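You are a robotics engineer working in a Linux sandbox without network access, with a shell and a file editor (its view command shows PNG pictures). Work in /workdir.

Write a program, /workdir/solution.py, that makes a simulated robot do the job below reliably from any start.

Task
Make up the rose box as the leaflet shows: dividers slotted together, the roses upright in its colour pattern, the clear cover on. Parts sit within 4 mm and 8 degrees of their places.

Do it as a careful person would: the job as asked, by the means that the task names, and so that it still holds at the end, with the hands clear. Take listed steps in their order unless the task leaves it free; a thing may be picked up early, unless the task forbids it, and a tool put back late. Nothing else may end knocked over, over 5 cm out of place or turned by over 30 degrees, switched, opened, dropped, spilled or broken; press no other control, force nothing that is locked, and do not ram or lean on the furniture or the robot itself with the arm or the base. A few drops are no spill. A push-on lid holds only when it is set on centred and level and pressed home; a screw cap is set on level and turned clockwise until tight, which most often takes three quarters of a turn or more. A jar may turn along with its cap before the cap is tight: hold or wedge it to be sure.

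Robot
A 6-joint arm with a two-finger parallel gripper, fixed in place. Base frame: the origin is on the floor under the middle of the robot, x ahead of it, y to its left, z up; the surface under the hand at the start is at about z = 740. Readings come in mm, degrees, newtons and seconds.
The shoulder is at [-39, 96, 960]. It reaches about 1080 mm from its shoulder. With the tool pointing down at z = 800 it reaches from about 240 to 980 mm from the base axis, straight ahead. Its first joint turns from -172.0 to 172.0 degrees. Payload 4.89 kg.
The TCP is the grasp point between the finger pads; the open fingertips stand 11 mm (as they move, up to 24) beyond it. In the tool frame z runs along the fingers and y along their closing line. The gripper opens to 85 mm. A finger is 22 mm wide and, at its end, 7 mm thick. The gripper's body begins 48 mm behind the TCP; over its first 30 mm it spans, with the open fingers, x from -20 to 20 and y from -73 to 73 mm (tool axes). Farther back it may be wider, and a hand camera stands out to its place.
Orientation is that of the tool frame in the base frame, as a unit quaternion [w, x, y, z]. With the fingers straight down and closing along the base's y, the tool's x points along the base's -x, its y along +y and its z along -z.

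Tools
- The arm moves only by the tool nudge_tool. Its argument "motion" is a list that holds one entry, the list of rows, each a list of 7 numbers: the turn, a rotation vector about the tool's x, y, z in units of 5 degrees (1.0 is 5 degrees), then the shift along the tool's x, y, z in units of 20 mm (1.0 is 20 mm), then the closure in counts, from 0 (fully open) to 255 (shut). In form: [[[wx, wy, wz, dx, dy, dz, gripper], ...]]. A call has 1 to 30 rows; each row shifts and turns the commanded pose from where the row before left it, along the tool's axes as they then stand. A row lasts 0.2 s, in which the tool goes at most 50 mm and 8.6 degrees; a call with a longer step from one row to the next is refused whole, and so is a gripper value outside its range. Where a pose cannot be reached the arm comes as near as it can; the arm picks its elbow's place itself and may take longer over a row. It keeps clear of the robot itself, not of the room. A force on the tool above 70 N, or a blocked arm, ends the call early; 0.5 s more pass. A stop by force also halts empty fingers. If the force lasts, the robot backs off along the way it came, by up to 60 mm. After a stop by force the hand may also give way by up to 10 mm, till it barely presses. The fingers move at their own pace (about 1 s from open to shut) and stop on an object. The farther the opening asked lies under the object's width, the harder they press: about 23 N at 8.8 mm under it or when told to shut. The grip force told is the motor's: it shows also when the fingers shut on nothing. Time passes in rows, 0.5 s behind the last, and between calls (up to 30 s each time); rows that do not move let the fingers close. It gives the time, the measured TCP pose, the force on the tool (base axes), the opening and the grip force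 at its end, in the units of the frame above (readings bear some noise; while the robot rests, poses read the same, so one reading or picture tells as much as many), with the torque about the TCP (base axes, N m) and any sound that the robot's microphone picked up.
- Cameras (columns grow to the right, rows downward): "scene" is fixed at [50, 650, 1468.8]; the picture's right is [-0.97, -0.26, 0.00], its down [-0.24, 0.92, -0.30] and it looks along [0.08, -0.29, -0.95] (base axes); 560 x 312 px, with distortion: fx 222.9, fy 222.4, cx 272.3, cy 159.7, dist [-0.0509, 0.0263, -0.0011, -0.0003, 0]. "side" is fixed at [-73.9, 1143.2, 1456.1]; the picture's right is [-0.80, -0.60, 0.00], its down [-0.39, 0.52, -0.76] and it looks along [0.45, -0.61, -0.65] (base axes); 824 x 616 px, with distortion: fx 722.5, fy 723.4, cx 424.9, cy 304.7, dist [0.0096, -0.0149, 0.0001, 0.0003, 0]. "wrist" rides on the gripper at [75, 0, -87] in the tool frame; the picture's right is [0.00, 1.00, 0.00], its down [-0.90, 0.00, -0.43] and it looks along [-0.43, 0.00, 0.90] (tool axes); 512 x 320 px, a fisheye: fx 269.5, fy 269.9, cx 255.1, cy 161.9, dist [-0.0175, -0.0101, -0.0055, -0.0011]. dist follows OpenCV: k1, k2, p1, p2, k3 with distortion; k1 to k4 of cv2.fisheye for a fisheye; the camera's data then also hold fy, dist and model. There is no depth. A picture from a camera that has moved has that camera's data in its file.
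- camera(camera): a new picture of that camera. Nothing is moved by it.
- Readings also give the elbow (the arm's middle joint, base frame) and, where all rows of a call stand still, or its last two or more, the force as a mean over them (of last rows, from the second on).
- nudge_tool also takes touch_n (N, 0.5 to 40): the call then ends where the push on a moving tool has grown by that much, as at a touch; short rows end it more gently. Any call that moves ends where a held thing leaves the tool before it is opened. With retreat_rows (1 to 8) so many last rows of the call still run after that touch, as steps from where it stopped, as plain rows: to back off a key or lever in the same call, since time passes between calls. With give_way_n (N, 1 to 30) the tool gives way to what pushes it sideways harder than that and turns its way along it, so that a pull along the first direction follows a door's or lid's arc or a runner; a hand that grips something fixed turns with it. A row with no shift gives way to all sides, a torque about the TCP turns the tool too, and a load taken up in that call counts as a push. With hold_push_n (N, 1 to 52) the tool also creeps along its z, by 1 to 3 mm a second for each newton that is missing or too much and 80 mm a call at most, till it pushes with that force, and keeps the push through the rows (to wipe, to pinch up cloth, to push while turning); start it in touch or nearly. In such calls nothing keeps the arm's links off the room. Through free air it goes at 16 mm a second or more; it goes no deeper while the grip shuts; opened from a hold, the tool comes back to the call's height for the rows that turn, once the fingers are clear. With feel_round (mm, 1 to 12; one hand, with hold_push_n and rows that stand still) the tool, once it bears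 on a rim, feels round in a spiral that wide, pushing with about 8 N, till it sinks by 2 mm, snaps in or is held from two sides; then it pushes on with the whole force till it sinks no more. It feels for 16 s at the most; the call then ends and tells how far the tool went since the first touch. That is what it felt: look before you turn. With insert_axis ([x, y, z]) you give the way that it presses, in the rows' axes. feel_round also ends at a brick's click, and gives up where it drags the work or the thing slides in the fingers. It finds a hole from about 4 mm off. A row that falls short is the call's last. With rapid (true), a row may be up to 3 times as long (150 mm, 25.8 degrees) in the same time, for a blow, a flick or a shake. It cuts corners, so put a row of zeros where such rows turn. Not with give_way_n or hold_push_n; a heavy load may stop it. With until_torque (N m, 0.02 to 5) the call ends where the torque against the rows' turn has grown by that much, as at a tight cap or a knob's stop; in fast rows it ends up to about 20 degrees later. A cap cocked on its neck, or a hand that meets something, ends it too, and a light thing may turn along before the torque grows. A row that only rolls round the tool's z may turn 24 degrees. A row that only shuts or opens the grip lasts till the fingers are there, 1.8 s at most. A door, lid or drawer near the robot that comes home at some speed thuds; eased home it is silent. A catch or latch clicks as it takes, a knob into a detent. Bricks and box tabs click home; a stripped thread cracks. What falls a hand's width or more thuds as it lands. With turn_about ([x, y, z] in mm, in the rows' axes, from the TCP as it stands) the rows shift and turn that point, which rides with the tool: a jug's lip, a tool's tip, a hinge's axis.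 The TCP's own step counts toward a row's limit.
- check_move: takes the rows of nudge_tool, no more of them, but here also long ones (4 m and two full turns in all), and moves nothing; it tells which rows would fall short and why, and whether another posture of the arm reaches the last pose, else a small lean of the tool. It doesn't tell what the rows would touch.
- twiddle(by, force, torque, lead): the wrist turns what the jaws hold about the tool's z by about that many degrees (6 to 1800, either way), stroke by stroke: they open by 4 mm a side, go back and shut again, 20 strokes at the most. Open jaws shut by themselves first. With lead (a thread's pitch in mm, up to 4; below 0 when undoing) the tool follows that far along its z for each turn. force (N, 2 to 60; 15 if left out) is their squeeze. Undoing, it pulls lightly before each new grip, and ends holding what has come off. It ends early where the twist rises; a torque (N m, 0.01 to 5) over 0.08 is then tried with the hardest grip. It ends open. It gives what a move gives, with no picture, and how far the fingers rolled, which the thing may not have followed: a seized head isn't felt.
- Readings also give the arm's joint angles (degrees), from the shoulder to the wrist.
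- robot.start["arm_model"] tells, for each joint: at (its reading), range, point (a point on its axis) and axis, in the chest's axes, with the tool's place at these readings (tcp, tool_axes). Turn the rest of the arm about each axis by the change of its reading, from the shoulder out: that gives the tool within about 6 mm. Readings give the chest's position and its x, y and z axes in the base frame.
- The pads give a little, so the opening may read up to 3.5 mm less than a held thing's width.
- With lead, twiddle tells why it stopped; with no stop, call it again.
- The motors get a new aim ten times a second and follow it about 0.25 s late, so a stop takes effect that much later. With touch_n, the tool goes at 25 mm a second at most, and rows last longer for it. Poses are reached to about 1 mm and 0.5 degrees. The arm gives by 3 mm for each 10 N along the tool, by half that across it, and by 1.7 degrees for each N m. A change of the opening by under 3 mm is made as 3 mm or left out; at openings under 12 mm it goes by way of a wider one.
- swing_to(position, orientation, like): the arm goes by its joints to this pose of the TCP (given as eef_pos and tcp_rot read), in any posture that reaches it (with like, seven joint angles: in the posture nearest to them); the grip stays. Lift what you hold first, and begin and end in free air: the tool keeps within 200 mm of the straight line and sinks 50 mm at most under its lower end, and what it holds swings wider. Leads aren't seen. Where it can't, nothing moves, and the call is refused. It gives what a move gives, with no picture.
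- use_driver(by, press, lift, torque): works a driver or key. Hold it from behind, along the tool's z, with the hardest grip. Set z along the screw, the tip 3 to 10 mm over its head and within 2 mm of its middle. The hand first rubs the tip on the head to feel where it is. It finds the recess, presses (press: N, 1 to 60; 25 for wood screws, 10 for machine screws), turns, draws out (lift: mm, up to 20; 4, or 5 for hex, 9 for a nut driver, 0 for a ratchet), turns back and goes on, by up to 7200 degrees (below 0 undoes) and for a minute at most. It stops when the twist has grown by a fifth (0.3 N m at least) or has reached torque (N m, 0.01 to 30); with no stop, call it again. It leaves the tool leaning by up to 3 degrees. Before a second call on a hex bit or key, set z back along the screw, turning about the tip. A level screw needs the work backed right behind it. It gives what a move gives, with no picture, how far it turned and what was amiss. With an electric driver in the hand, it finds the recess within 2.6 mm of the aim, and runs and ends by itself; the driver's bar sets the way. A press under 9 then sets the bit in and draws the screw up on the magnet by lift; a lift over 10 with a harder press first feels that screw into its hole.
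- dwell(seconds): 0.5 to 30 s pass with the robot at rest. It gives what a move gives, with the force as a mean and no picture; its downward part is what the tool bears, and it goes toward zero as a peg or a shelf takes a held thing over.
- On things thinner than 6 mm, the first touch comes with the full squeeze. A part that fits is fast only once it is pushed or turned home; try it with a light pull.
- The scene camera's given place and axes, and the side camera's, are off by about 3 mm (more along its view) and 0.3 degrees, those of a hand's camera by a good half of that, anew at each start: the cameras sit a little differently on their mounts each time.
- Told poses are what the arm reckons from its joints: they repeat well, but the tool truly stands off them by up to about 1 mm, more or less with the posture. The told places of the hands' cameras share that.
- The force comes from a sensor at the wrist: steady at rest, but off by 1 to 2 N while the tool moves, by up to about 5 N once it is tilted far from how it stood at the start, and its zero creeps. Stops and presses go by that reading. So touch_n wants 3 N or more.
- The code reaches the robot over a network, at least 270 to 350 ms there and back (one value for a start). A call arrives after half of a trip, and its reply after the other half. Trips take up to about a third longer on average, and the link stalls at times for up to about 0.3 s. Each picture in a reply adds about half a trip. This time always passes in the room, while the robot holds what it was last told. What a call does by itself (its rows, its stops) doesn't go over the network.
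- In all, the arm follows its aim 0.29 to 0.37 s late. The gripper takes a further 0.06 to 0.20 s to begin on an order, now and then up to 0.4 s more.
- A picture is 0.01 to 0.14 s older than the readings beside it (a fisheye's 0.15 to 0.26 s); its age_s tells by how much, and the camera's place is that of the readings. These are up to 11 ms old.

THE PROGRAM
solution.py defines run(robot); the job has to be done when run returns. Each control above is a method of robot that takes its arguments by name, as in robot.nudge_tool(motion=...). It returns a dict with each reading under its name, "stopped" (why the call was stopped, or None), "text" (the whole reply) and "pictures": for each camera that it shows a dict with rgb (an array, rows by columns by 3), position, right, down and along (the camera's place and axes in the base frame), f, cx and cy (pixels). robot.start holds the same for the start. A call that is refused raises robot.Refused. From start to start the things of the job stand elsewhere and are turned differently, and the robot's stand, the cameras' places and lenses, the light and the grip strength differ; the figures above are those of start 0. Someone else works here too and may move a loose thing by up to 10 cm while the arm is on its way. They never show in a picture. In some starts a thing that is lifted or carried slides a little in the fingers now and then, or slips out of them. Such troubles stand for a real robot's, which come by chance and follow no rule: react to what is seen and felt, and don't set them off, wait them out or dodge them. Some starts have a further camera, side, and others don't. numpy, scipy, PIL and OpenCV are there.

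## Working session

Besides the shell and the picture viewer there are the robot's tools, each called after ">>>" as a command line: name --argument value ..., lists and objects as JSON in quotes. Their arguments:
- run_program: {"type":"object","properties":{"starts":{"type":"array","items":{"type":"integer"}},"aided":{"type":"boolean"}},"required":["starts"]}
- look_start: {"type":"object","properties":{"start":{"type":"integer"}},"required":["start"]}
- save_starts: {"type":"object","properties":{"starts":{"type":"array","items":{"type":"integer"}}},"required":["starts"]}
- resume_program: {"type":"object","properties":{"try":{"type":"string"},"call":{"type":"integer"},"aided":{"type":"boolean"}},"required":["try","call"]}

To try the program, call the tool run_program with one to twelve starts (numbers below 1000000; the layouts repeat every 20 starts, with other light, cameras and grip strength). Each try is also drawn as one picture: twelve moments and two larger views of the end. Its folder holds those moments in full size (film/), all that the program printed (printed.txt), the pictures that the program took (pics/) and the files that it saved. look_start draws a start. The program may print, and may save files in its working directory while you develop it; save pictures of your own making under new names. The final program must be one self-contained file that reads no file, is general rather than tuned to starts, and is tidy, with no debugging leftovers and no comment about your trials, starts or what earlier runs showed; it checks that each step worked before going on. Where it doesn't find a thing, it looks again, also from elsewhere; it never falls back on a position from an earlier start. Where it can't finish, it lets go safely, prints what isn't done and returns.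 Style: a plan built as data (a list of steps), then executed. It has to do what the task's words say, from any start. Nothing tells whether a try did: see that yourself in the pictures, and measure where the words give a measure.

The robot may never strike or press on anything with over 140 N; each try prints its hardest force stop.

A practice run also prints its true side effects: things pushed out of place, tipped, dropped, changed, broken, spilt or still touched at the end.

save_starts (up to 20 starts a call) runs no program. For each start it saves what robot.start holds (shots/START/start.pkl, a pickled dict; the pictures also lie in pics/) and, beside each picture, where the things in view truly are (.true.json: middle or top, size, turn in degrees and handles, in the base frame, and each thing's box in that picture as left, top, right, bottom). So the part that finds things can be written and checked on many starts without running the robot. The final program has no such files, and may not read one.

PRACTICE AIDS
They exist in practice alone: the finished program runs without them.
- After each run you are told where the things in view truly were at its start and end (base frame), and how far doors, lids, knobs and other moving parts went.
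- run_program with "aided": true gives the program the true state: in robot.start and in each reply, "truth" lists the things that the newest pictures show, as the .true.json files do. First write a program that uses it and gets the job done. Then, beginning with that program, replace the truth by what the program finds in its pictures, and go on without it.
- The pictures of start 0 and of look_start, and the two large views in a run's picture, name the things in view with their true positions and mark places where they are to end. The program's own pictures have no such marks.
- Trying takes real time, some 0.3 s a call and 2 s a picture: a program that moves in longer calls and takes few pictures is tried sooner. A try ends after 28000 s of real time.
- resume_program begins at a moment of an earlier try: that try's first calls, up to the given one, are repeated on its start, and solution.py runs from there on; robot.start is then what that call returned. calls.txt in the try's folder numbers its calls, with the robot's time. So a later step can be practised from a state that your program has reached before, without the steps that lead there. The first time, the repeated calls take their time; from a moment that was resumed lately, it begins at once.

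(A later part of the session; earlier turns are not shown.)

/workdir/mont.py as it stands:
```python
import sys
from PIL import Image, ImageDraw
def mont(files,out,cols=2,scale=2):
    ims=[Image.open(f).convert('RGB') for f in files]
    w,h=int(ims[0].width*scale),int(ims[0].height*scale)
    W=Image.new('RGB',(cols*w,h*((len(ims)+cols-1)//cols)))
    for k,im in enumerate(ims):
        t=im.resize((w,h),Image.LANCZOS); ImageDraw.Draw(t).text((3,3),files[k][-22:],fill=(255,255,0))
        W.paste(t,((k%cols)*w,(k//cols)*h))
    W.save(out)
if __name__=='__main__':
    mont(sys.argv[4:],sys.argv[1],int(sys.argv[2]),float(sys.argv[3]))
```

View /workdir/v/a.png

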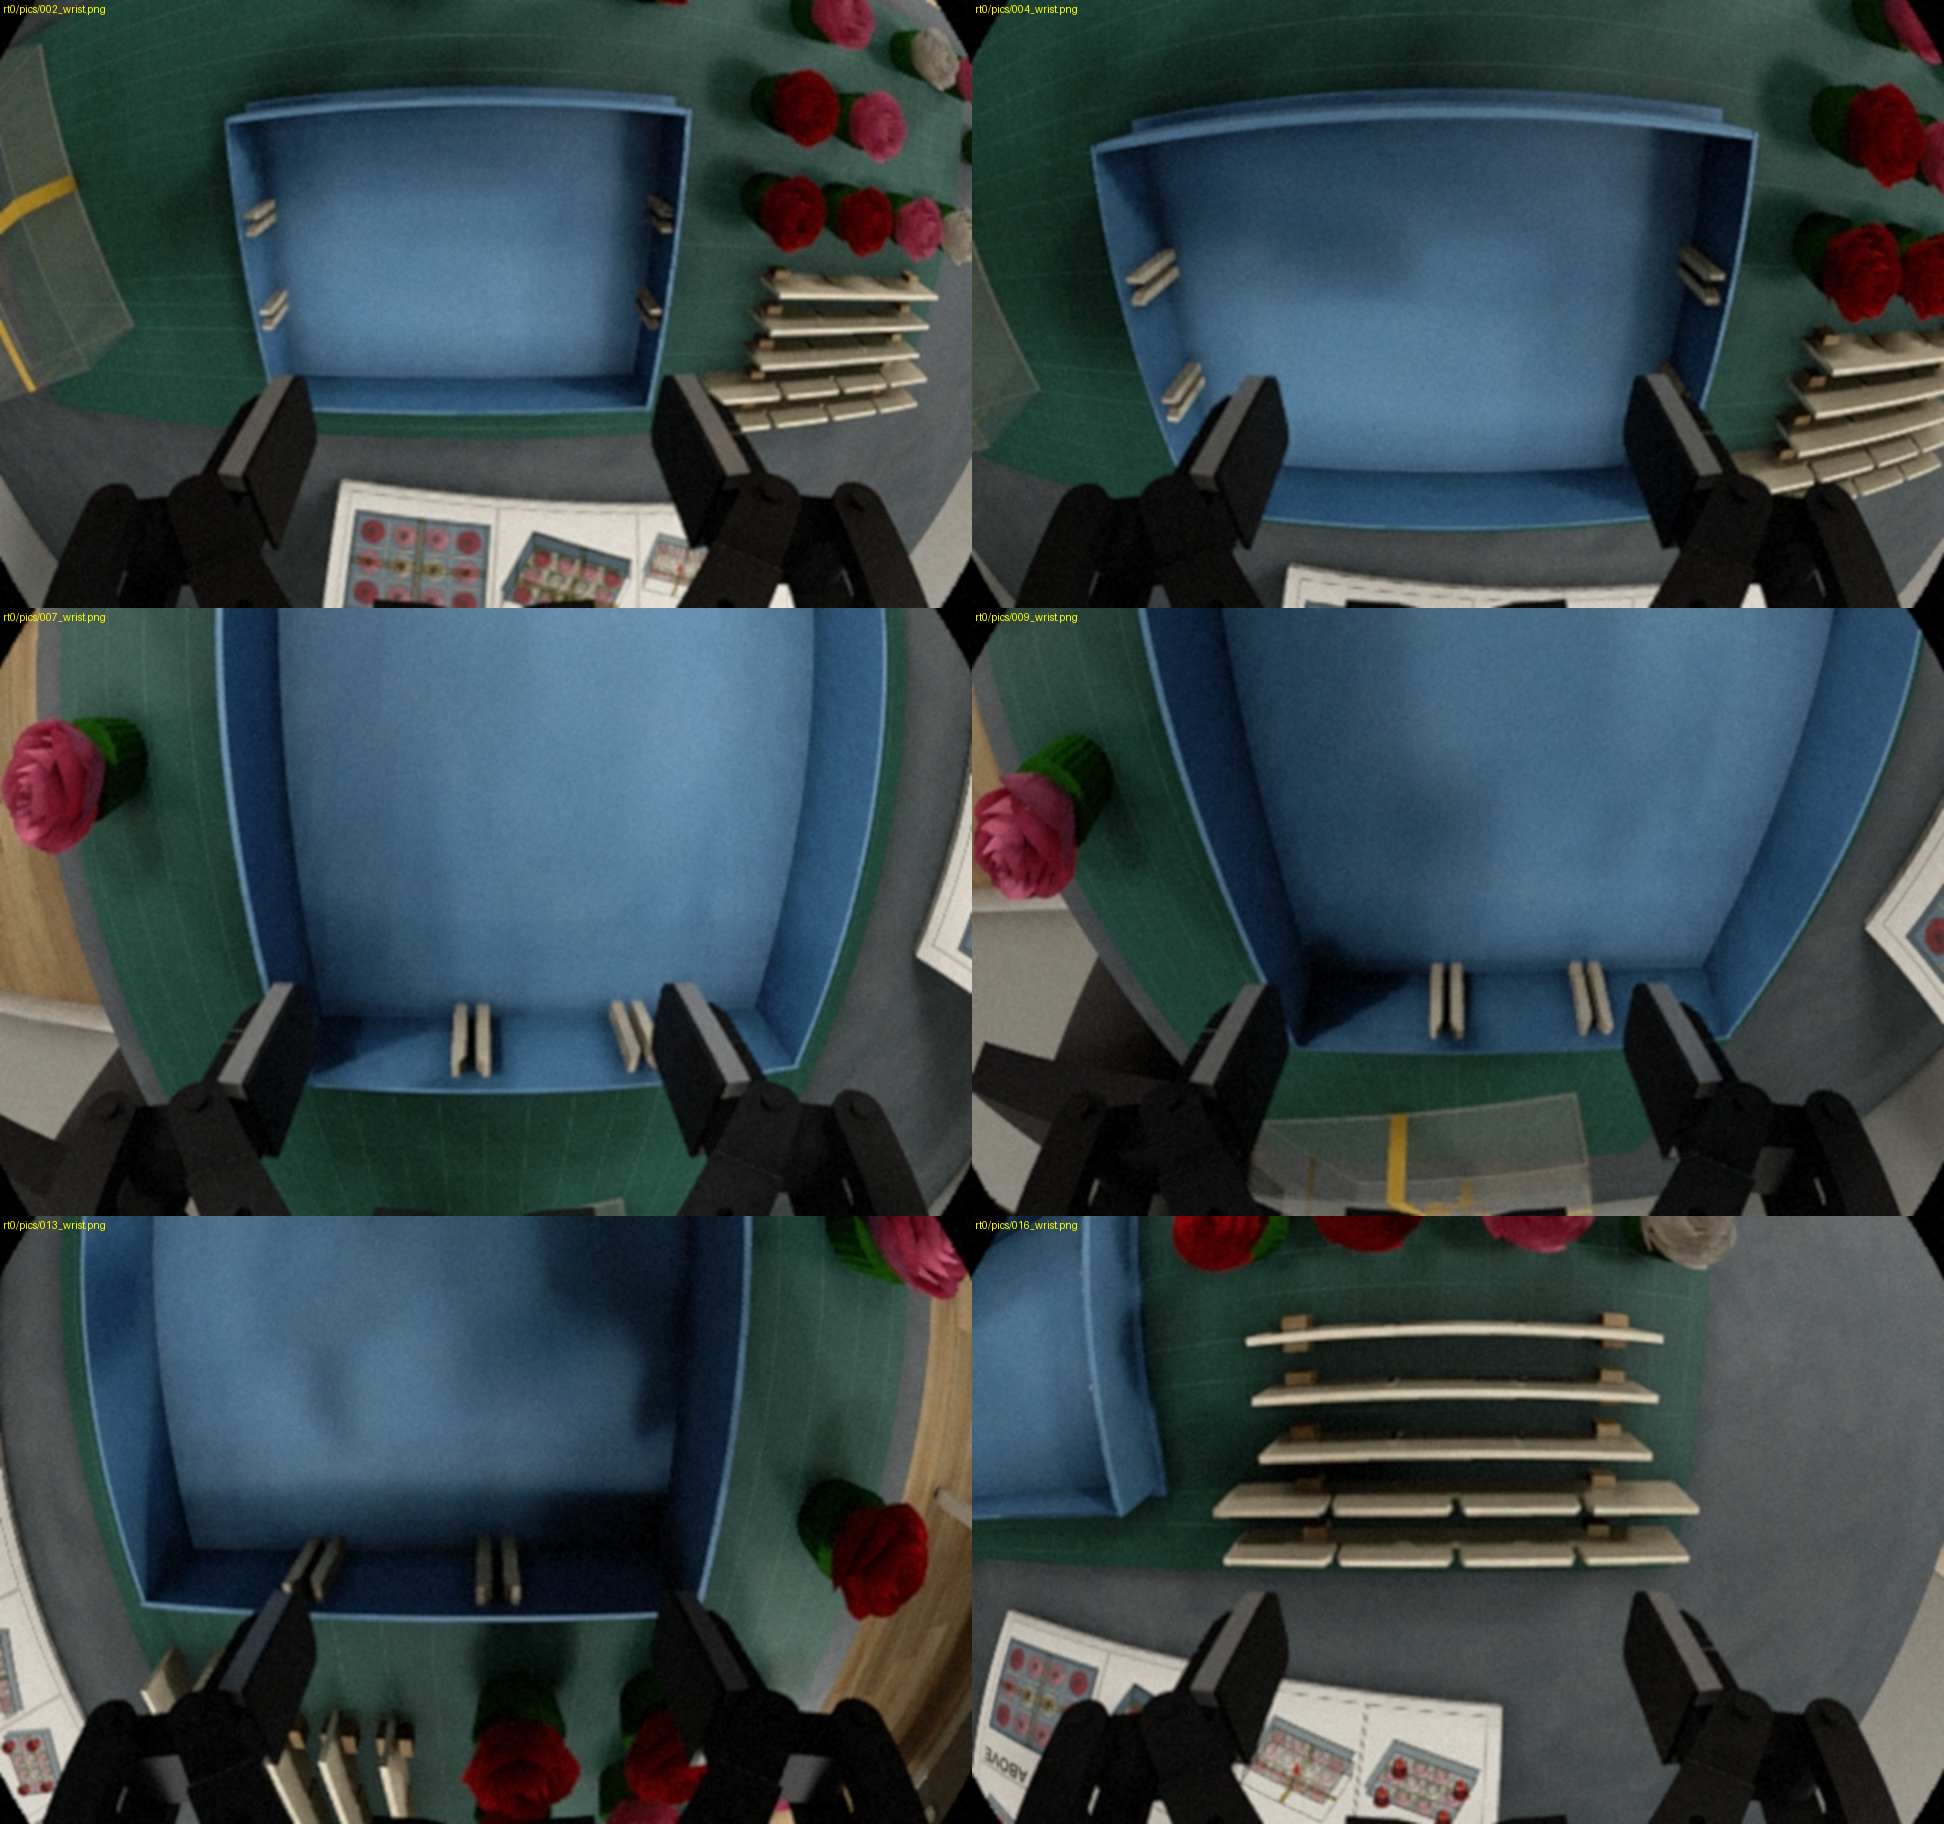

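View /workdir/v/b.png

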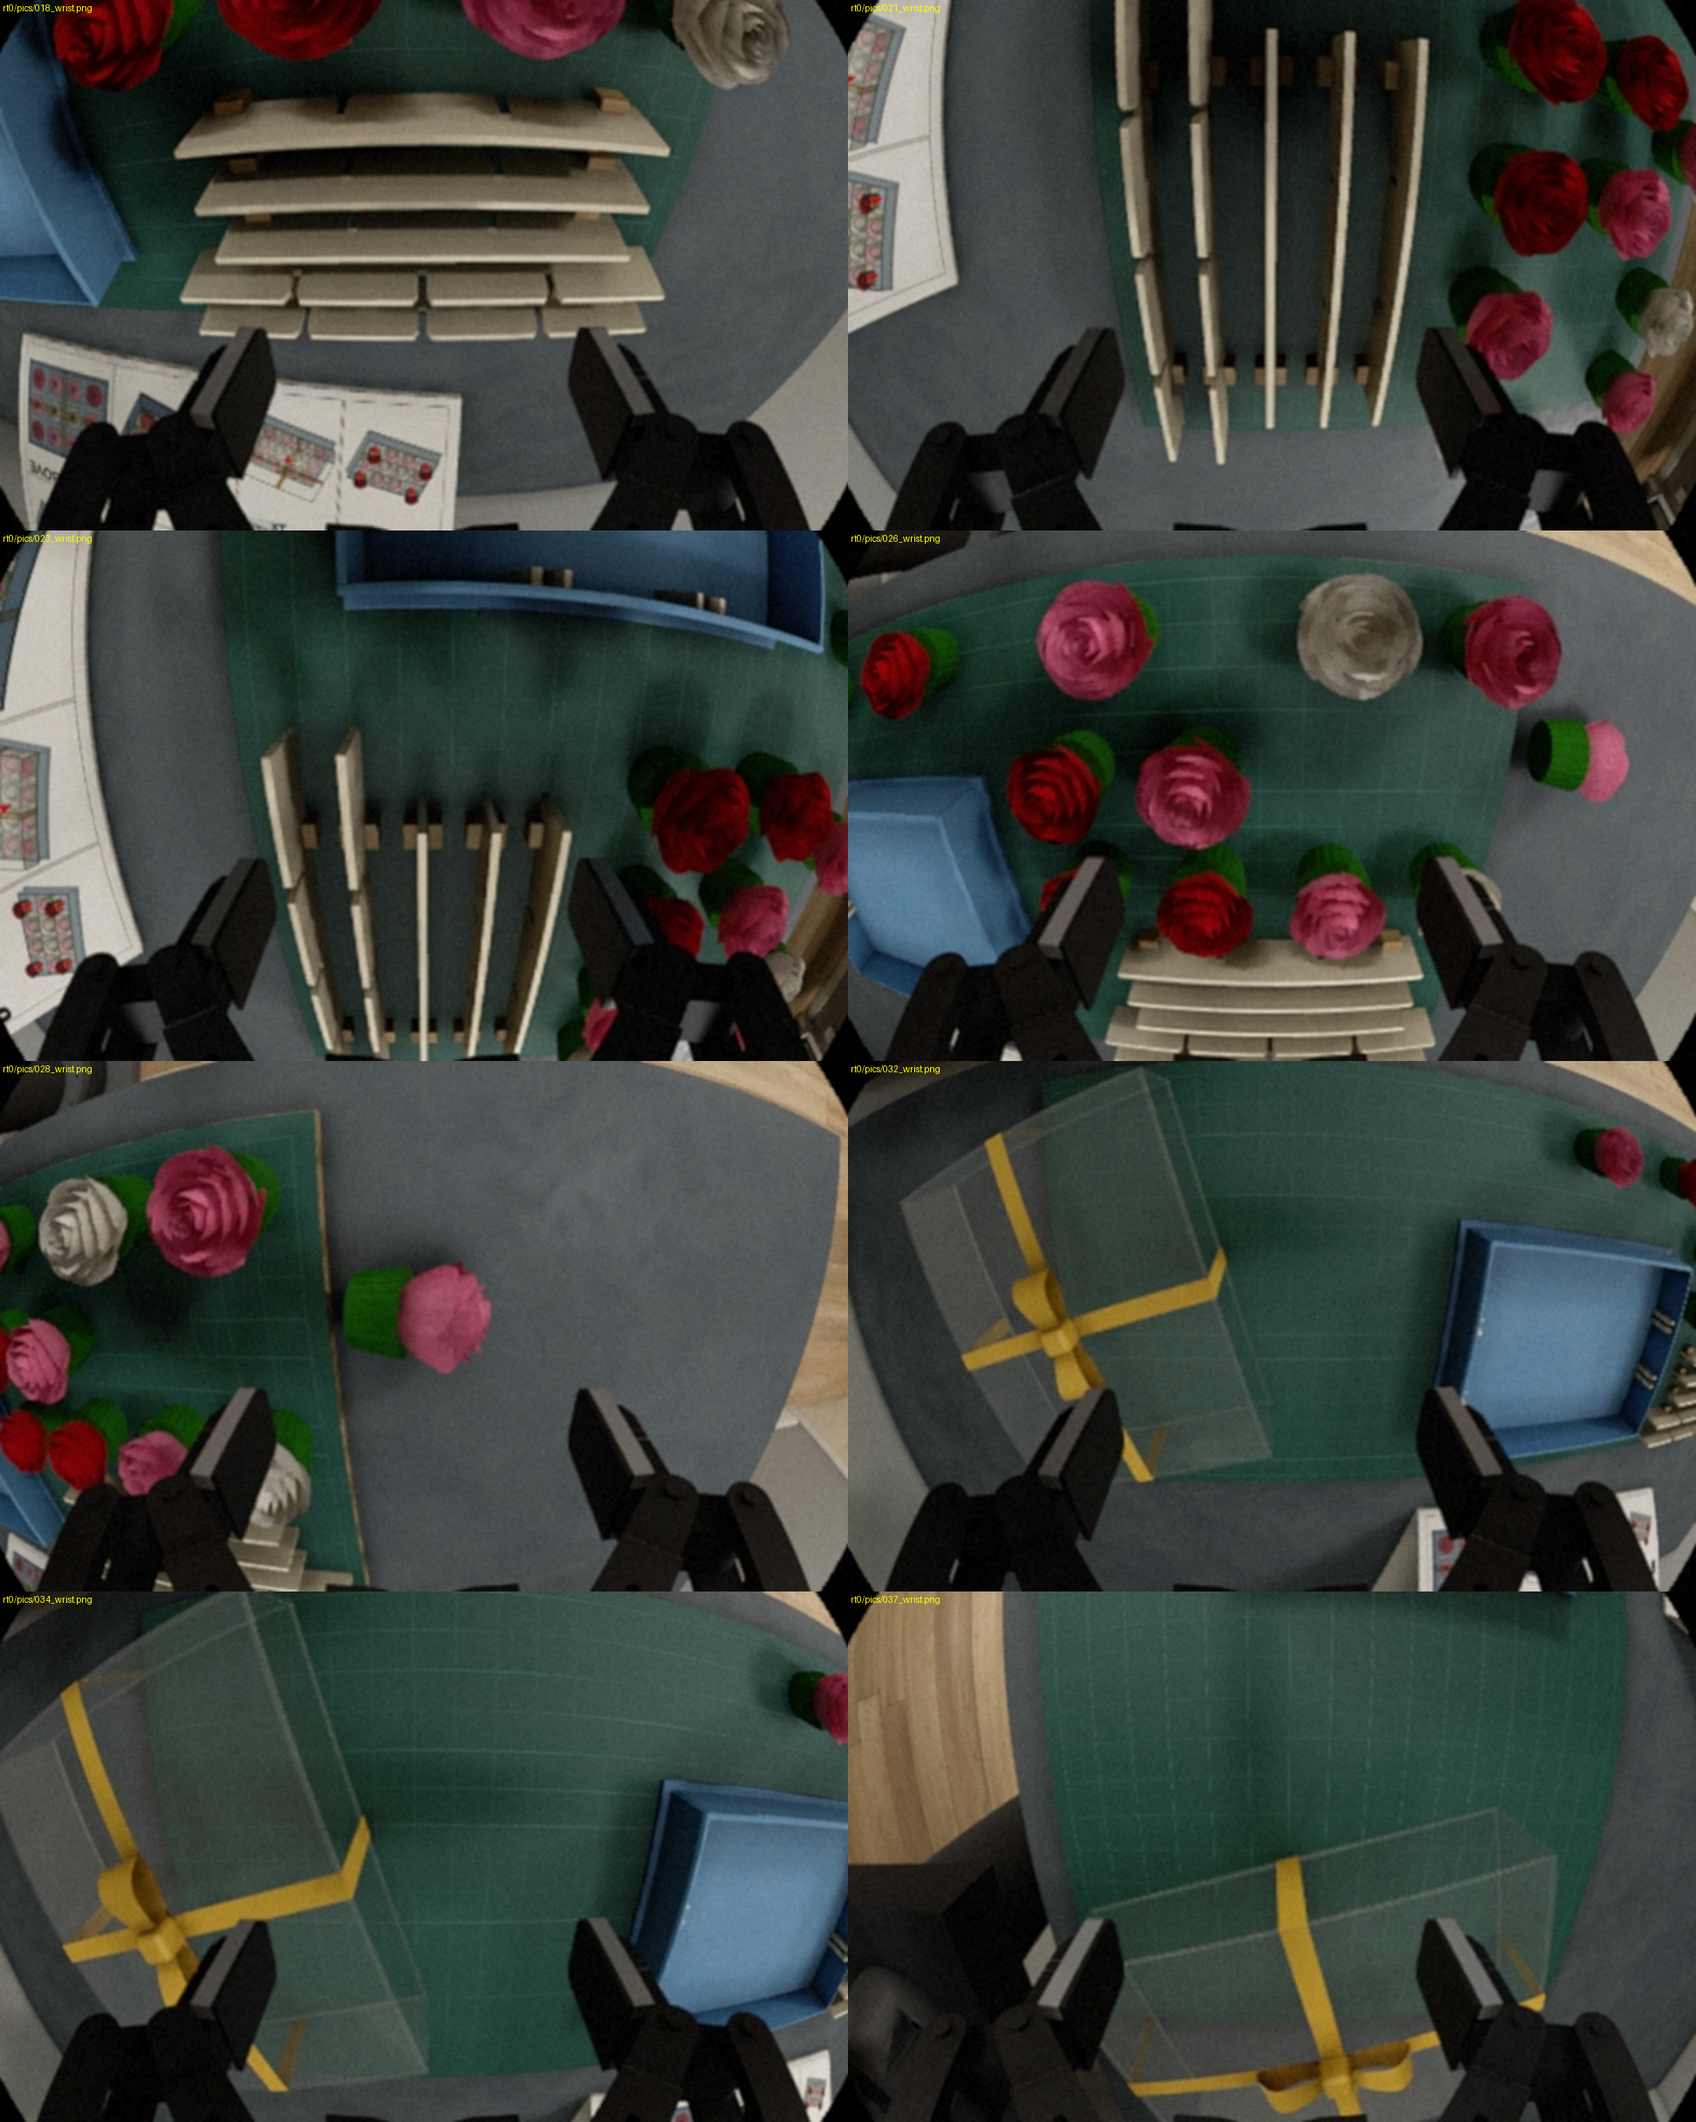

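```bash
cd /workdir; cat > geo.py <<'EOF'
import json, numpy as np, cv2
from PIL import Image
class V:
    def __init__(s,pic):
        s.rgb=np.asarray(pic['rgb']); s.p=np.array(pic['position'],float)
        R=np.array([pic['right'],pic['down'],pic['along']],float)
        u,_,vt=np.linalg.svd(R); s.R=u@vt
        s.f=np.array([pic['f'],pic['fy']]); s.c=np.array([pic['cx'],pic['cy']]); s.k=np.array(pic['dist'],float); s.fish=pic['model']=='fisheye'
    def proj(s,P):
        P=np.asarray(P,float); q=(P-s.p)@s.R.T
        if s.fish:
            r=np.hypot(q[...,0],q[...,1])+1e-12; t=np.arctan2(r,q[...,2]); t2=t*t; k=s.k
            d=t*(1+t2*(k[0]+t2*(k[1]+t2*(k[2]+t2*k[3]))))
            return q[...,:2]*(d/r)[...,None]*s.f+s.c
        x,y=q[...,0]/q[...,2],q[...,1]/q[...,2]; r2=x*x+y*y; k=s.k
        g=1+r2*(k[0]+r2*(k[1]+r2*k[4]))
        return np.stack([x*g+2*k[2]*x*y+k[3]*(r2+2*x*x),y*g+k[2]*(r2+2*y*y)+2*k[3]*x*y],-1)*s.f+s.c
    def ray(s,uv):
        uv=np.asarray(uv,float); K=np.array([[s.f[0],0,s.c[0]],[0,s.f[1],s.c[1]],[0,0,1]])
        n=(cv2.fisheye.undistortPoints if s.fish else cv2.undistortPoints)(uv.reshape(-1,1,2),K,s.k).reshape(-1,2)
        d=np.c_[n,np.ones(len(n))]@s.R; d/=np.linalg.norm(d,axis=1,keepdims=True)
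        return d.reshape(uv.shape[:-1]+(3,))
    def onz(s,uv,z):
        d=s.ray(uv); return s.p+d*((z-s.p[2])/d[...,2])[...,None]
    def plane(s,o,a,b,na,nb):
        P=np.array(o)+np.arange(na)[None,:,None]*np.array(a)+np.arange(nb)[:,None,None]*np.array(b)
        uv=s.proj(P).astype(np.float32)
        return cv2.remap(s.rgb,uv[...,0],uv[...,1],cv2.INTER_CUBIC)
def loadpic(f):
    d=json.load(open(f[:-4]+'.json')); d['rgb']=np.array(Image.open(f).convert('RGB')); return d
def load(f): return V(loadpic(f))
def tri(vs,uvs):
    A=np.zeros((3,3));b=np.zeros(3)
    for v,uv in zip(vs,uvs):
        d=v.ray(np.array(uv,float)); M=np.eye(3)-np.outer(d,d); A+=M; b+=M@v.p
    P=np.linalg.solve(A,b)
    return P,[np.round(v.proj(P)-uv,1) for v,uv in zip(vs,uvs)]
EOF
python3 -c "
from geo import *
np.set_printoptions(suppress=True,precision=1)
L=lambda n: load(f'runs/002_start0/pics/{n:03d}_wrist.png')
print(open('runs/002_start0/pics/002_wrist.json').read())
a,b,c,e=L(2),L(4),L(7),L(13)
s=lambda x,y,i=0,j=0: ((x-972*i+.5)/1.9-.5,(y-608*j+.5)/1.9-.5)
print(tri([a,b],[s(226,119),s(1092,149,1)]))
print(tri([a,b],[s(691,110),s(1757,132,1)]))
print(tri([a,e],[s(652,409),s(142,1606,0,2)]))
print(tri([a,b],[s(247,101),s(1134,120,1)]))
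print(tri([a,b],[s(674,97),s(1721,108,1)]))
a,b,c=L(32),L(34),L(37)
k=1944/1723
s=lambda x,y,i=0,j=0: ((x*k-972*i+.5)/1.9-.5,(y*k-608*j+.5)/1.9-.5)
print('knot',tri([a,b,c],[s(1075,1358,1,2),s(160,1975,0,3),s(1356,2113,1,3)]))
print('ribbon edge',tri([a,b,c],[s(1231,1310,1,2),s(353,1918,0,3),s(1311,1958,1,3)]))
print('ribbon edge2',tri([a,b],[s(981,1384,1,2),s(68,1984,0,3)]))
print('ribbon edge3',tri([a,b],[s(1008,1160,1,2),s(70,1717,0,3)]))
print('ribbon edge4',tri([a,b],[s(1164,1503,1,2),s(284,2122,0,3)]))
print('ribbon foot',tri([a,b,c],[s(1244,1276,1,2),s(373,1856,0,3),s(1308,1889,1,3)]))
"

```

```text
{"position": [325.0, 440.1, 1038.0], "right": [-0.0013, 1.0, -0.0002], "down": [0.9031, 0.0013, 0.4294], "along": [0.4294, 0.0003, -0.9031], "f": 269.5, "cx": 255.1, "cy": 161.9, "fy": 269.9, "dist": [-0.0175, -0.0101, -0.0055, -0.0011], "model": "fisheye", "age_s": 0.242}
(array([334.6, 306.3, 792. ]), [array([0. , 0.3]), array([-0.1, -0.5])])
(array([333. , 542. , 792.8]), [array([-0.,  0.]), array([ 0., -0.])])
(array([515.2, 544.1, 789.8]), [array([-1. ,  1.6]), array([3. , 1.1])])
(array([327.4, 300.5, 752.7]), [array([0.1, 0.7]), array([-0.1, -0.9])])
(array([327.5, 545. , 759.2]), [array([ 0. , -0.2]), array([-0. ,  0.3])])
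knot (array([384. ,  47.6, 825.5]), [array([0.3, 1.4]), array([ 0.3, -2. ]), array([-0.1,  0.7])])
ribbon edge (array([359.3, 139.3, 813.9]), [array([0.9, 0.2]), array([ 0. , -1.6]), array([1.1, 1.4])])
ribbon edge2 (array([407.5, -40.5, 817.4]), [array([0., 0.]), array([-0., -0.])])
ribbon edge3 (array([266.4,  12. , 812.5]), [array([-0. , -0.5]), array([0. , 0.6])])
ribbon edge4 (array([501. ,  82. , 815.2]), [array([0.1, 0. ]), array([-0.1, -0. ])])
ribbon foot (array([359.8, 139.2, 746.6]), [array([ 0.3, -0.1]), array([ 0.2, -0.5]), array([0.5, 0.6])])
```

```bash
cd /workdir; python3 mont.py v/a.png 4 0.8 $(for i in $(seq 0 19); do echo shots/$i/pics/000_scene.png; done)
```

```text
(no output)
```

View /workdir/v/a.png

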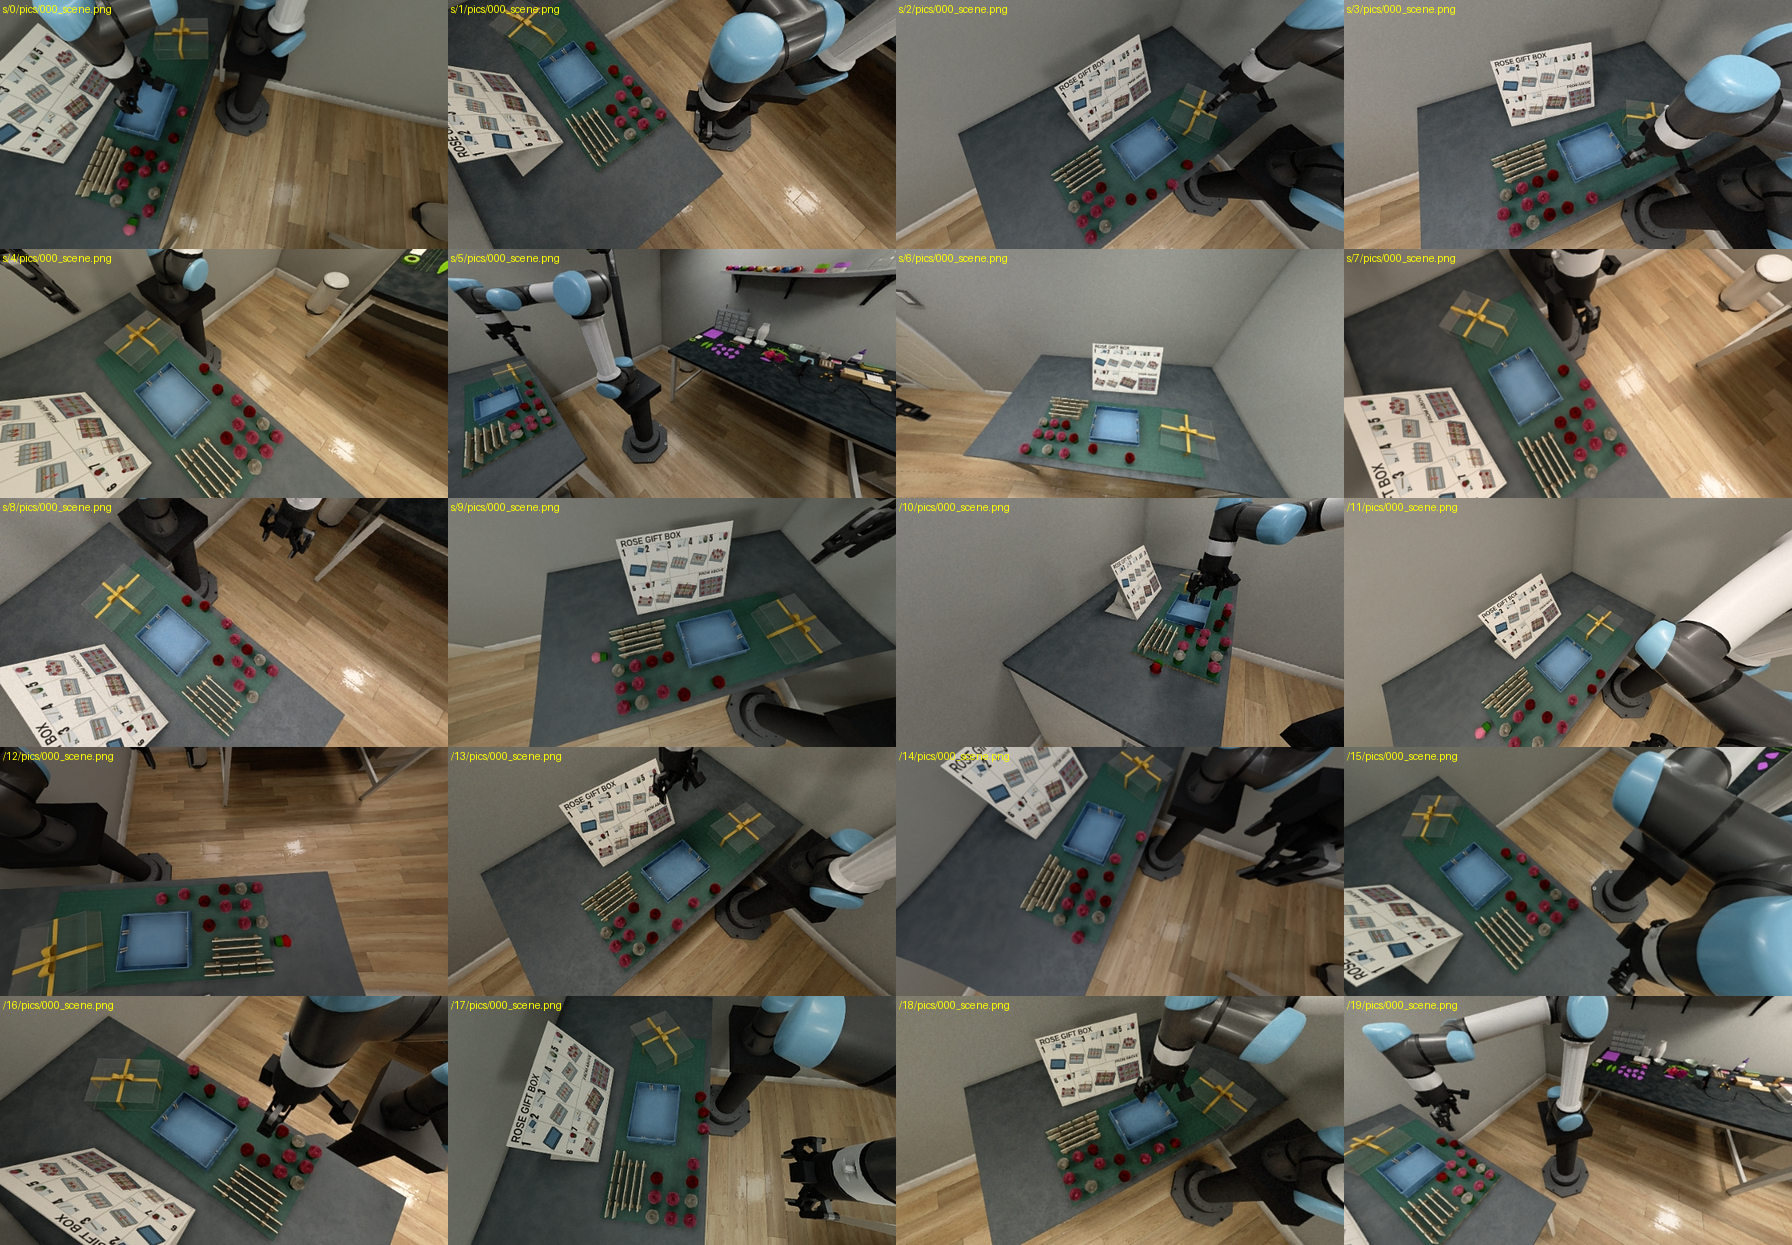

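```bash
cd /workdir; cat > exp_head.py <<'EOF'
import numpy as np, os, sys
from scipy.spatial.transform import Rotation as Rot
np.set_printoptions(suppress=True,precision=2,linewidth=200)
def R_of(q): return Rot.from_quat([q[1],q[2],q[3],q[0]]).as_matrix()
def down(yaw, tilt=0):
    return Rot.from_euler('z',yaw,degrees=True).as_matrix() @ Rot.from_euler('y',tilt,degrees=True).as_matrix() @ np.diag([-1.,1,-1])
class A:
    def __init__(s,robot): s.robot=robot; s.r=robot.start; s.g=0; s.p=np.array(s.r['eef_pos']); s.R=R_of(s.r['tcp_rot'])
    def rep(s,tag):
        r=s.r; print(tag,'err',np.array(r['eef_pos'])-s.p,np.degrees(Rot.from_matrix(R_of(r['tcp_rot'])@s.R.T).as_rotvec()),'pos',r['eef_pos'],'t',r['t'],'F',r['contact_force'],'M',r['moment'],'w',r['gripper_width'],r['finger_force'],r['stopped'])
    def go(s,p,R=None,g=None,meas=False,step=40,still=0,**kw):
        if g is not None: s.g=g
        if R is None: R=s.R
        p0,R0=(np.array(s.r['eef_pos']),R_of(s.r['tcp_rot'])) if meas else (s.p,s.R)
        p=np.array(p,float)
        rv=Rot.from_matrix(R0.T@R).as_rotvec()
        n=int(max(1,np.ceil(np.linalg.norm(p-p0)/step),np.ceil(np.degrees(np.linalg.norm(rv))/8)))
        rows=[];Rc=R0
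        for i in range(n):
            d=Rc.T@((p-p0)/n)
            rows.append([*np.degrees(rv/n)/5,*d/20,s.g]); Rc=Rc@Rot.from_rotvec(rv/n).as_matrix()
        rows+=[[0]*6+[s.g]]*still
        s.r=s.robot.nudge_tool(motion=[[[float(x) for x in w] for w in rows]],**kw); s.p,s.R=p,R
        s.rep('go'); return s.r
    def grip(s,g):
        s.g=g; s.r=s.robot.nudge_tool(motion=[[[0]*6+[g]]]); s.rep('grip %d'%g)
    def dwell(s,t=0.5): s.r=s.robot.dwell(seconds=t); s.rep('  dwell')
    def shot(s,c='wrist'):
        p=s.robot.camera(camera=c)['pictures'][c]; print('  shot',p['position'],p['right'],p['along']); return p
EOF
cat exp_head.py > solution.py; cat >> solution.py <<'EOF'
def run(robot):
    a=A(robot); c=np.array([424,424.])
    a.go([424,424,900],down(0)); a.dwell(); a.dwell(); a.shot()
    a.go([424,424,900],down(0)); a.go([424.3,424,900]); a.go([424.3,424.5,900]); a.go([424.3,424.5,899.5]); a.dwell()
    a.go([424,424,900],down(90)); a.dwell(); a.shot()
    a.go([424,424,900],down(0)); a.go([424,424,900],down(-90));  a.dwell(); a.shot()
    a.go([424,424,840],down(-90),still=2);a.shot()
    a.go([424,424,840],down(0),still=2);a.shot()
    a.go([424,424,840],down(90),still=2);a.shot()
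    a.go([453,540,815],down(90),still=2);a.shot()
    a.go([453,510,820],down(90,-25),still=2);a.shot()
    a.go([424,424,950],down(0),still=2);a.shot()
    a.go([453,310,815],down(-90),still=2);a.shot()
    for g in (50,100,150,200,215,230,255,200,0): a.grip(g)
    a.go([424,424,900],down(0),still=2)
    a.go([540,710,900],down(0),still=2)
    a.go([520,710,815],down(0),still=2);a.shot()
    a.go([518,690,830],down(90),still=2);a.shot()
    a.go([518,730,830],down(-90),still=2);a.shot()
EOF
```

```text
(no output)
```

>>> run_program --starts '[0]'

```text
start 0: the program ran to its end; ended at 85 s after 47 calls; force stops 0; side effects: none; picture: runs/003_start0/film.png
truly, at the start (base frame, mm): long divider middle [518.0, 710.0, 766.0], turned -90.0 degrees; long divider middle [544.0, 710.0, 766.0], turned -90.0 degrees; short divider middle [440.0, 710.0, 766.0], turned -90.0 degrees; short divider middle [466.0, 710.0, 766.0], turned -90.0 degrees; short divider middle [492.0, 710.0, 766.0], turned -90.0 degrees; red paper rose middle [260.0, 529.0, 777.0], turned -12.0 degrees; pink paper rose middle [386.0, 741.0, 777.0], turned -90.0 degrees; pink paper rose middle [314.0, 876.0, 760.0], turned 29.0 degrees; red paper rose middle [386.0, 617.0, 777.0], turned -90.0 degrees; pink paper rose middle [324.0, 679.0, 777.0], turned -90.0 degrees; white paper rose middle [262.0, 741.0, 777.0], turned -90.0 degrees; white paper rose middle [386.0, 803.0, 777.0], turned -90.0 degrees; pink paper rose middle [261.0, 645.0, 777.0], turned 107.0 degrees; red paper rose middle [386.0, 679.0, 777.0], turned -90.0 degrees; pink paper rose middle [263.0, 414.0, 777.0], turned -28.0 degrees; pink paper rose middle [262.0, 803.0, 777.0], turned -90.0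 degrees
truly, at the end (base frame, mm): long divider middle [518.0, 710.0, 766.0], turned -90.0 degrees; long divider middle [544.0, 710.0, 766.0], turned -90.0 degrees; short divider middle [440.0, 710.0, 766.0], turned -90.0 degrees; short divider middle [466.0, 710.0, 766.0], turned -90.0 degrees; short divider middle [492.0, 710.0, 766.0], turned -90.0 degrees; red paper rose middle [260.0, 529.0, 777.0], turned -12.0 degrees; pink paper rose middle [386.0, 741.0, 777.0], turned -90.0 degrees; pink paper rose middle [314.0, 876.0, 760.0], turned 29.0 degrees; red paper rose middle [386.0, 617.0, 777.0], turned -90.0 degrees; pink paper rose middle [324.0, 679.0, 777.0], turned -90.0 degrees; white paper rose middle [262.0, 741.0, 777.0], turned -90.0 degrees; white paper rose middle [386.0, 803.0, 777.0], turned -90.0 degrees; pink paper rose middle [261.0, 645.0, 777.0], turned 107.0 degrees; red paper rose middle [386.0, 679.0, 777.0], turned -90.0 degrees; pink paper rose middle [263.0, 414.0, 777.0], turned -28.0 degrees; pink paper rose middle [262.0, 803.0, 777.0], turned -90.0 degrees
.77 -0.64]
go err [-0.2  0.2 -0.1] [0.   0.11 0.  ] pos [423.8, 424.2, 949.9] t 45.4 F [0.1, 0.0, -0.8] M [0.0, 0.02, 0.0] w 85.2 0.0 None
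  shot [ 348.9  424.6 1037.7] [-0.  1.  0.] [ 0.43  0.   -0.9 ]
go err [-0.3  0.7  0.2] [-0.24  0.08  0.08] pos [452.7, 310.7, 815.2] t 49.6 F [-0.5, 0.3, -0.3] M [-0.05, -0.05, 0.01] w 85.2 0.0 None
  shot [453.  386.7 902.5] [ 1.  0. -0.] [-0.   -0.43 -0.9 ]
grip 50 err [-0.4  0.8  0.2] [-0.24  0.08  0.08] pos [452.6, 310.8, 815.2] t 52.0 F [-0.4, 0.8, -0.3] M [-0.11, -0.04, 0.02] w 68.4 0.2 None
grip 100 err [-0.3  0.8  0.2] [-0.24  0.08  0.08] pos [452.7, 310.8, 815.2] t 53.6 F [-0.5, 0.6, -0.4] M [-0.09, -0.04, 0.01] w 52.0 0.0 None
grip 150 err [-0.3  0.8  0.2] [-0.24  0.08  0.08] pos [452.7, 310.8, 815.2] t 55.2 F [-0.5, 0.5, -0.4] M [-0.08, -0.04, 0.01] w 35.2 0.1 None
grip 200 err [0.  0.8 1.1] [-0.32  0.16  0.08] pos [453.0, 310.8, 816.1] t 56.5 F [0.2, -0.5, 2.3] M [0.03, -0.05, -0.02] w 18.4 0.6 None
grip 215 err [0.4 0.8 1.2] [0.24 0.08 0.16] pos [453.4, 310.8, 816.2] t 58.3 F [0.1, -0.5, 2.6] M [-0.01, -0.06, 0.0] w 12.4 0.7 None
grip 230 err [-0.3  0.6  1.2] [0.16 0.   0.16] pos [452.7, 310.6, 816.2] t 59.7 F [0.3, -0.3, 2.3] M [0.0, -0.06, -0.02] w 7.6 0.7 None
grip 255 err [-0.4  0.6  0.9] [0.16 0.   0.16] pos [452.6, 310.6, 815.9] t 61.1 F [-0.7, -0.2, 2.4] M [-0.04, 0.03, -0.01] w 0.0 13.1 None
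grip 200 err [-0.1  0.6  1.1] [0.16 0.   0.16] pos [452.9, 310.6, 816.1] t 62.7 F [0.0, 0.2, 3.2] M [-0.08, -0.02, 0.02] w 17.6 0.0 None
grip 0 err [-0.4  0.5  0.1] [0.16 0.   0.16] pos [452.6, 310.5, 815.1] t 64.9 F [-0.1, 0.1, -0.3] M [-0.03, 0.0, 0.02] w 85.2 0.0 None
go err [0.2 0.3 0.4] [ 0.   -0.34  0.11] pos [424.2, 424.3, 900.4] t 68.7 F [-0.5, -0.3, -0.3] M [0.02, -0.05, -0.02] w 85.2 0.1 None
go err [-0.5  0.6  0.4] [ 0.11 -0.11  0.11] pos [539.5, 710.6, 900.4] t 71.8 F [-0.5, 0.1, -0.4] M [-0.04, -0.08, 0.02] w 85.2 0.0 None
go err [-0.7  0.3  0.4] [ 0.23 -0.11  0.11] pos [519.3, 710.3, 815.4] t 73.8 F [-0.2, -0.1, 0.0] M [0.01, -0.02, 0.03] w 85.2 0.1 None
  shot [444.4 710.2 903. ] [-0.  1.  0.] [ 0.43  0.   -0.9 ]
go err [0.3 0.8 0.9] [ 0.    0.16 -0.16] pos [518.3, 690.8, 830.9] t 78.1 F [-0.1, 0.3, -0.8] M [-0.05, 0.0, -0.01] w 85.2 0.1 None
  shot [518.2 615.9 918.4] [-1.  0.  0.] [-0.    0.43 -0.9 ]
go err [-0.3  0.4  0.4] [-0.08  0.08 -0.08] pos [517.7, 730.4, 830.4] t 84.5 F [-0.1, 0.1, -0.5] M [-0.02, -0.04, 0.01] w 85.2 0.1 None
  shot [518.  805.8 917.8] [ 1.  0. -0.] [-0.   -0.43 -0.9 ]
```

```bash
cd /workdir; d=$(ls -d runs/* | tail -1); echo $d; cut -c1-170 $d/printed.txt; ls $d/pics/*wrist.png | xargs -n1 basename | tr '\n' ' '
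```

```text
runs/003_start0
go err [ 0.3 -0.5 -0.1] [0.   0.11 0.  ] pos [424.3, 423.5, 899.9] t 1.7 F [-0.2, -0.2, -0.1] M [0.03, -0.04, 0.01] w 85.2 0.2 None
  dwell err [-0.2 -0.5  0.1] [0. 0. 0.] pos [423.8, 423.5, 900.1] t 3.1 F [-0.5, -0.1, -0.3] M [0.02, -0.06, 0.01] w 85.2 0.2 None
  dwell err [-0.2 -0.5  0.1] [0. 0. 0.] pos [423.8, 423.5, 900.1] t 4.4 F [-0.8, 0.0, -0.6] M [-0.01, -0.11, 0.01] w 85.2 0.0 None
  shot [348.9 424.1 987.8] [-0.  1. -0.] [ 0.43  0.   -0.9 ]
go err [-0.2 -0.5  0.1] [0. 0. 0.] pos [423.8, 423.5, 900.1] t 6.1 F [-0.5, 0.1, 0.2] M [-0.01, -0.08, 0.01] w 85.2 0.0 None
go err [-0.5 -0.5  0.1] [0. 0. 0.] pos [423.8, 423.5, 900.1] t 7.3 F [-0.9, -0.3, 0.0] M [0.03, -0.12, 0.01] w 85.2 0.0 None
go err [-0.7  0.   0.2] [0. 0. 0.] pos [423.6, 424.5, 900.2] t 8.5 F [-0.4, 0.0, -0.6] M [-0.01, -0.08, 0.01] w 85.2 0.1 None
go err [-0.7  0.   0.7] [0. 0. 0.] pos [423.6, 424.5, 900.2] t 9.7 F [-0.7, 0.2, -0.7] M [-0.03, -0.1, 0.02] w 85.2 0.1 None
  dwell err [-0.7  0.   0.7] [0. 0. 0.] pos [423.6, 424.5, 900.2] t 11.1 F [-0.4, -0.2, -0.6] M [0.02, -0.06, 0.02] w 85.2 0.1 None
go err [-0.2  0.6 -0.2] [0. 0. 0.] pos [423.8, 424.6, 899.8] t 14.4 F [-0.3, 0.4, -0.5] M [-0.04, -0.02, 0.01] w 85.2 0.1 None
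  dwell err [-0.2  0.6 -0.2] [ 0.    0.   -0.08] pos [423.8, 424.6, 899.8] t 15.8 F [-0.2, 0.5, -0.6] M [-0.06, -0.01, 0.02] w 85.2 0.1 None
  shot [424.1 349.9 987.4] [-1.  0.  0.] [-0.    0.43 -0.9 ]
go err [-0.1  0.6 -0.1] [ 0.   -0.11  0.  ] pos [423.9, 424.6, 899.9] t 19.7 F [0.0, 0.0, -0.4] M [-0.01, 0.01, 0.0] w 85.2 0.0 None
go err [0.1 0.7 0.1] [-0.16 -0.    0.16] pos [424.1, 424.7, 900.1] t 23.1 F [-0.4, 0.1, -0.3] M [-0.03, -0.06, 0.0] w 85.2 0.1 None
  dwell err [0.1 0.7 0.1] [-0.16 -0.    0.16] pos [424.1, 424.7, 900.1] t 24.4 F [-0.4, 0.1, -0.3] M [-0.04, -0.06, 0.0] w 85.2 0.1 None
  shot [423.8 500.5 987.7] [ 1.    0.01 -0.  ] [ 0.   -0.43 -0.9 ]
go err [-0.1  0.4  0. ] [-0.16 -0.    0.16] pos [423.9, 424.4, 840.0] t 26.8 F [0.0, -0.2, -0.4] M [0.02, 0.02, 0.01] w 85.2 0.0 None
  shot [423.8 500.1 927.2] [ 1.    0.01 -0.  ] [ 0.   -0.43 -0.9 ]
go err [0.  0.5 0.2] [ 0.11 -0.11 -0.11] pos [424.0, 424.5, 840.2] t 31.1 F [-0.7, -0.3, 0.0] M [0.02, -0.12, 0.02] w 85.2 0.3 None
  shot [348.7 425.  927.5] [0. 1. 0.] [ 0.43  0.   -0.9 ]
go err [ 0.1  0.6 -0.4] [0.16 0.16 0.  ] pos [424.1, 424.6, 839.6] t 35.4 F [-0.1, 0.4, 0.0] M [-0.06, 0.0, -0.01] w 85.2 0.1 None
  shot [424.4 349.7 926.9] [-1.  0.  0.] [-0.    0.43 -0.9 ]
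go err [-0.5 -0.1 -0.4] [ 0.08  0.24 -0.16] pos [452.5, 539.9, 814.6] t 38.4 F [-0.3, 0.0, 0.0] M [0.0, -0.03, 0.02] w 85.2 0.1 None
  shot [452.7 464.7 902.2] [-1.  0.  0.] [-0.    0.43 -0.9 ]
go err [-0.5  0.8 -0.2] [-0.09 -0.06 -0.1 ] pos [452.5, 510.8, 819.8] t 41.0 F [-0.4, 0.4, -1.0] M [0.03, 0.01, 0.01] w 85.2 0.1 None
  shot [452.2 406.3 868. ] [-1.  0. -0.] [ 0.    0.77 -0.64]
go err [-0.2  0.2 -0.1] [0.   0.11 0.  ] pos [423.8, 424.2, 949.9] t 45.4 F [0.1, 0.0, -0.8] M [0.0, 0.02, 0.0] w 85.2 0.0 None
  shot [ 348.9  424.6 1037.7] [-0.  1.  0.] [ 0.43  0.   -0.9 ]
go err [-0.3  0.7  0.2] [-0.24  0.08  0.08] pos [452.7, 310.7, 815.2] t 49.6 F [-0.5, 0.3, -0.3] M [-0.05, -0.05, 0.01] w 85.2 0.0 None
  shot [453.  386.7 902.5] [ 1.  0. -0.] [-0.   -0.43 -0.9 ]
grip 50 err [-0.4  0.8  0.2] [-0.24  0.08  0.08] pos [452.6, 310.8, 815.2] t 52.0 F [-0.4, 0.8, -0.3] M [-0.11, -0.04, 0.02] w 68.4 0.2 None
grip 100 err [-0.3  0.8  0.2] [-0.24  0.08  0.08] pos [452.7, 310.8, 815.2] t 53.6 F [-0.5, 0.6, -0.4] M [-0.09, -0.04, 0.01] w 52.0 0.0 None
grip 150 err [-0.3  0.8  0.2] [-0.24  0.08  0.08] pos [452.7, 310.8, 815.2] t 55.2 F [-0.5, 0.5, -0.4] M [-0.08, -0.04, 0.01] w 35.2 0.1 None
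grip 200 err [0.  0.8 1.1] [-0.32  0.16  0.08] pos [453.0, 310.8, 816.1] t 56.5 F [0.2, -0.5, 2.3] M [0.03, -0.05, -0.02] w 18.4 0.6 None
grip 215 err [0.4 0.8 1.2] [0.24 0.08 0.16] pos [453.4, 310.8, 816.2] t 58.3 F [0.1, -0.5, 2.6] M [-0.01, -0.06, 0.0] w 12.4 0.7 None
grip 230 err [-0.3  0.6  1.2] [0.16 0.   0.16] pos [452.7, 310.6, 816.2] t 59.7 F [0.3, -0.3, 2.3] M [0.0, -0.06, -0.02] w 7.6 0.7 None
grip 255 err [-0.4  0.6  0.9] [0.16 0.   0.16] pos [452.6, 310.6, 815.9] t 61.1 F [-0.7, -0.2, 2.4] M [-0.04, 0.03, -0.01] w 0.0 13.1 None
grip 200 err [-0.1  0.6  1.1] [0.16 0.   0.16] pos [452.9, 310.6, 816.1] t 62.7 F [0.0, 0.2, 3.2] M [-0.08, -0.02, 0.02] w 17.6 0.0 None
grip 0 err [-0.4  0.5  0.1] [0.16 0.   0.16] pos [452.6, 310.5, 815.1] t 64.9 F [-0.1, 0.1, -0.3] M [-0.03, 0.0, 0.02] w 85.2 0.0 None
go err [0.2 0.3 0.4] [ 0.   -0.34  0.11] pos [424.2, 424.3, 900.4] t 68.7 F [-0.5, -0.3, -0.3] M [0.02, -0.05, -0.02] w 85.2 0.1 None
go err [-0.5  0.6  0.4] [ 0.11 -0.11  0.11] pos [539.5, 710.6, 900.4] t 71.8 F [-0.5, 0.1, -0.4] M [-0.04, -0.08, 0.02] w 85.2 0.0 None
go err [-0.7  0.3  0.4] [ 0.23 -0.11  0.11] pos [519.3, 710.3, 815.4] t 73.8 F [-0.2, -0.1, 0.0] M [0.01, -0.02, 0.03] w 85.2 0.1 None
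  shot [444.4 710.2 903. ] [-0.  1.  0.] [ 0.43  0.   -0.9 ]
go err [0.3 0.8 0.9] [ 0.    0.16 -0.16] pos [518.3, 690.8, 830.9] t 78.1 F [-0.1, 0.3, -0.8] M [-0.05, 0.0, -0.01] w 85.2 0.1 None
  shot [518.2 615.9 918.4] [-1.  0.  0.] [-0.    0.43 -0.9 ]
go err [-0.3  0.4  0.4] [-0.08  0.08 -0.08] pos [517.7, 730.4, 830.4] t 84.5 F [-0.1, 0.1, -0.5] M [-0.02, -0.04, 0.01] w 85.2 0.1 None
  shot [518.  805.8 917.8] [ 1.  0. -0.] [-0.   -0.43 -0.9 ]
000_wrist.png 004_wrist.png 014_wrist.png 019_wrist.png 022_wrist.png 025_wrist.png 027_wrist.png 030_wrist.png 032_wrist.png 035_wrist.png 037_wrist.png 054_wrist.png 057_wrist.png 060_wrist.png 
```

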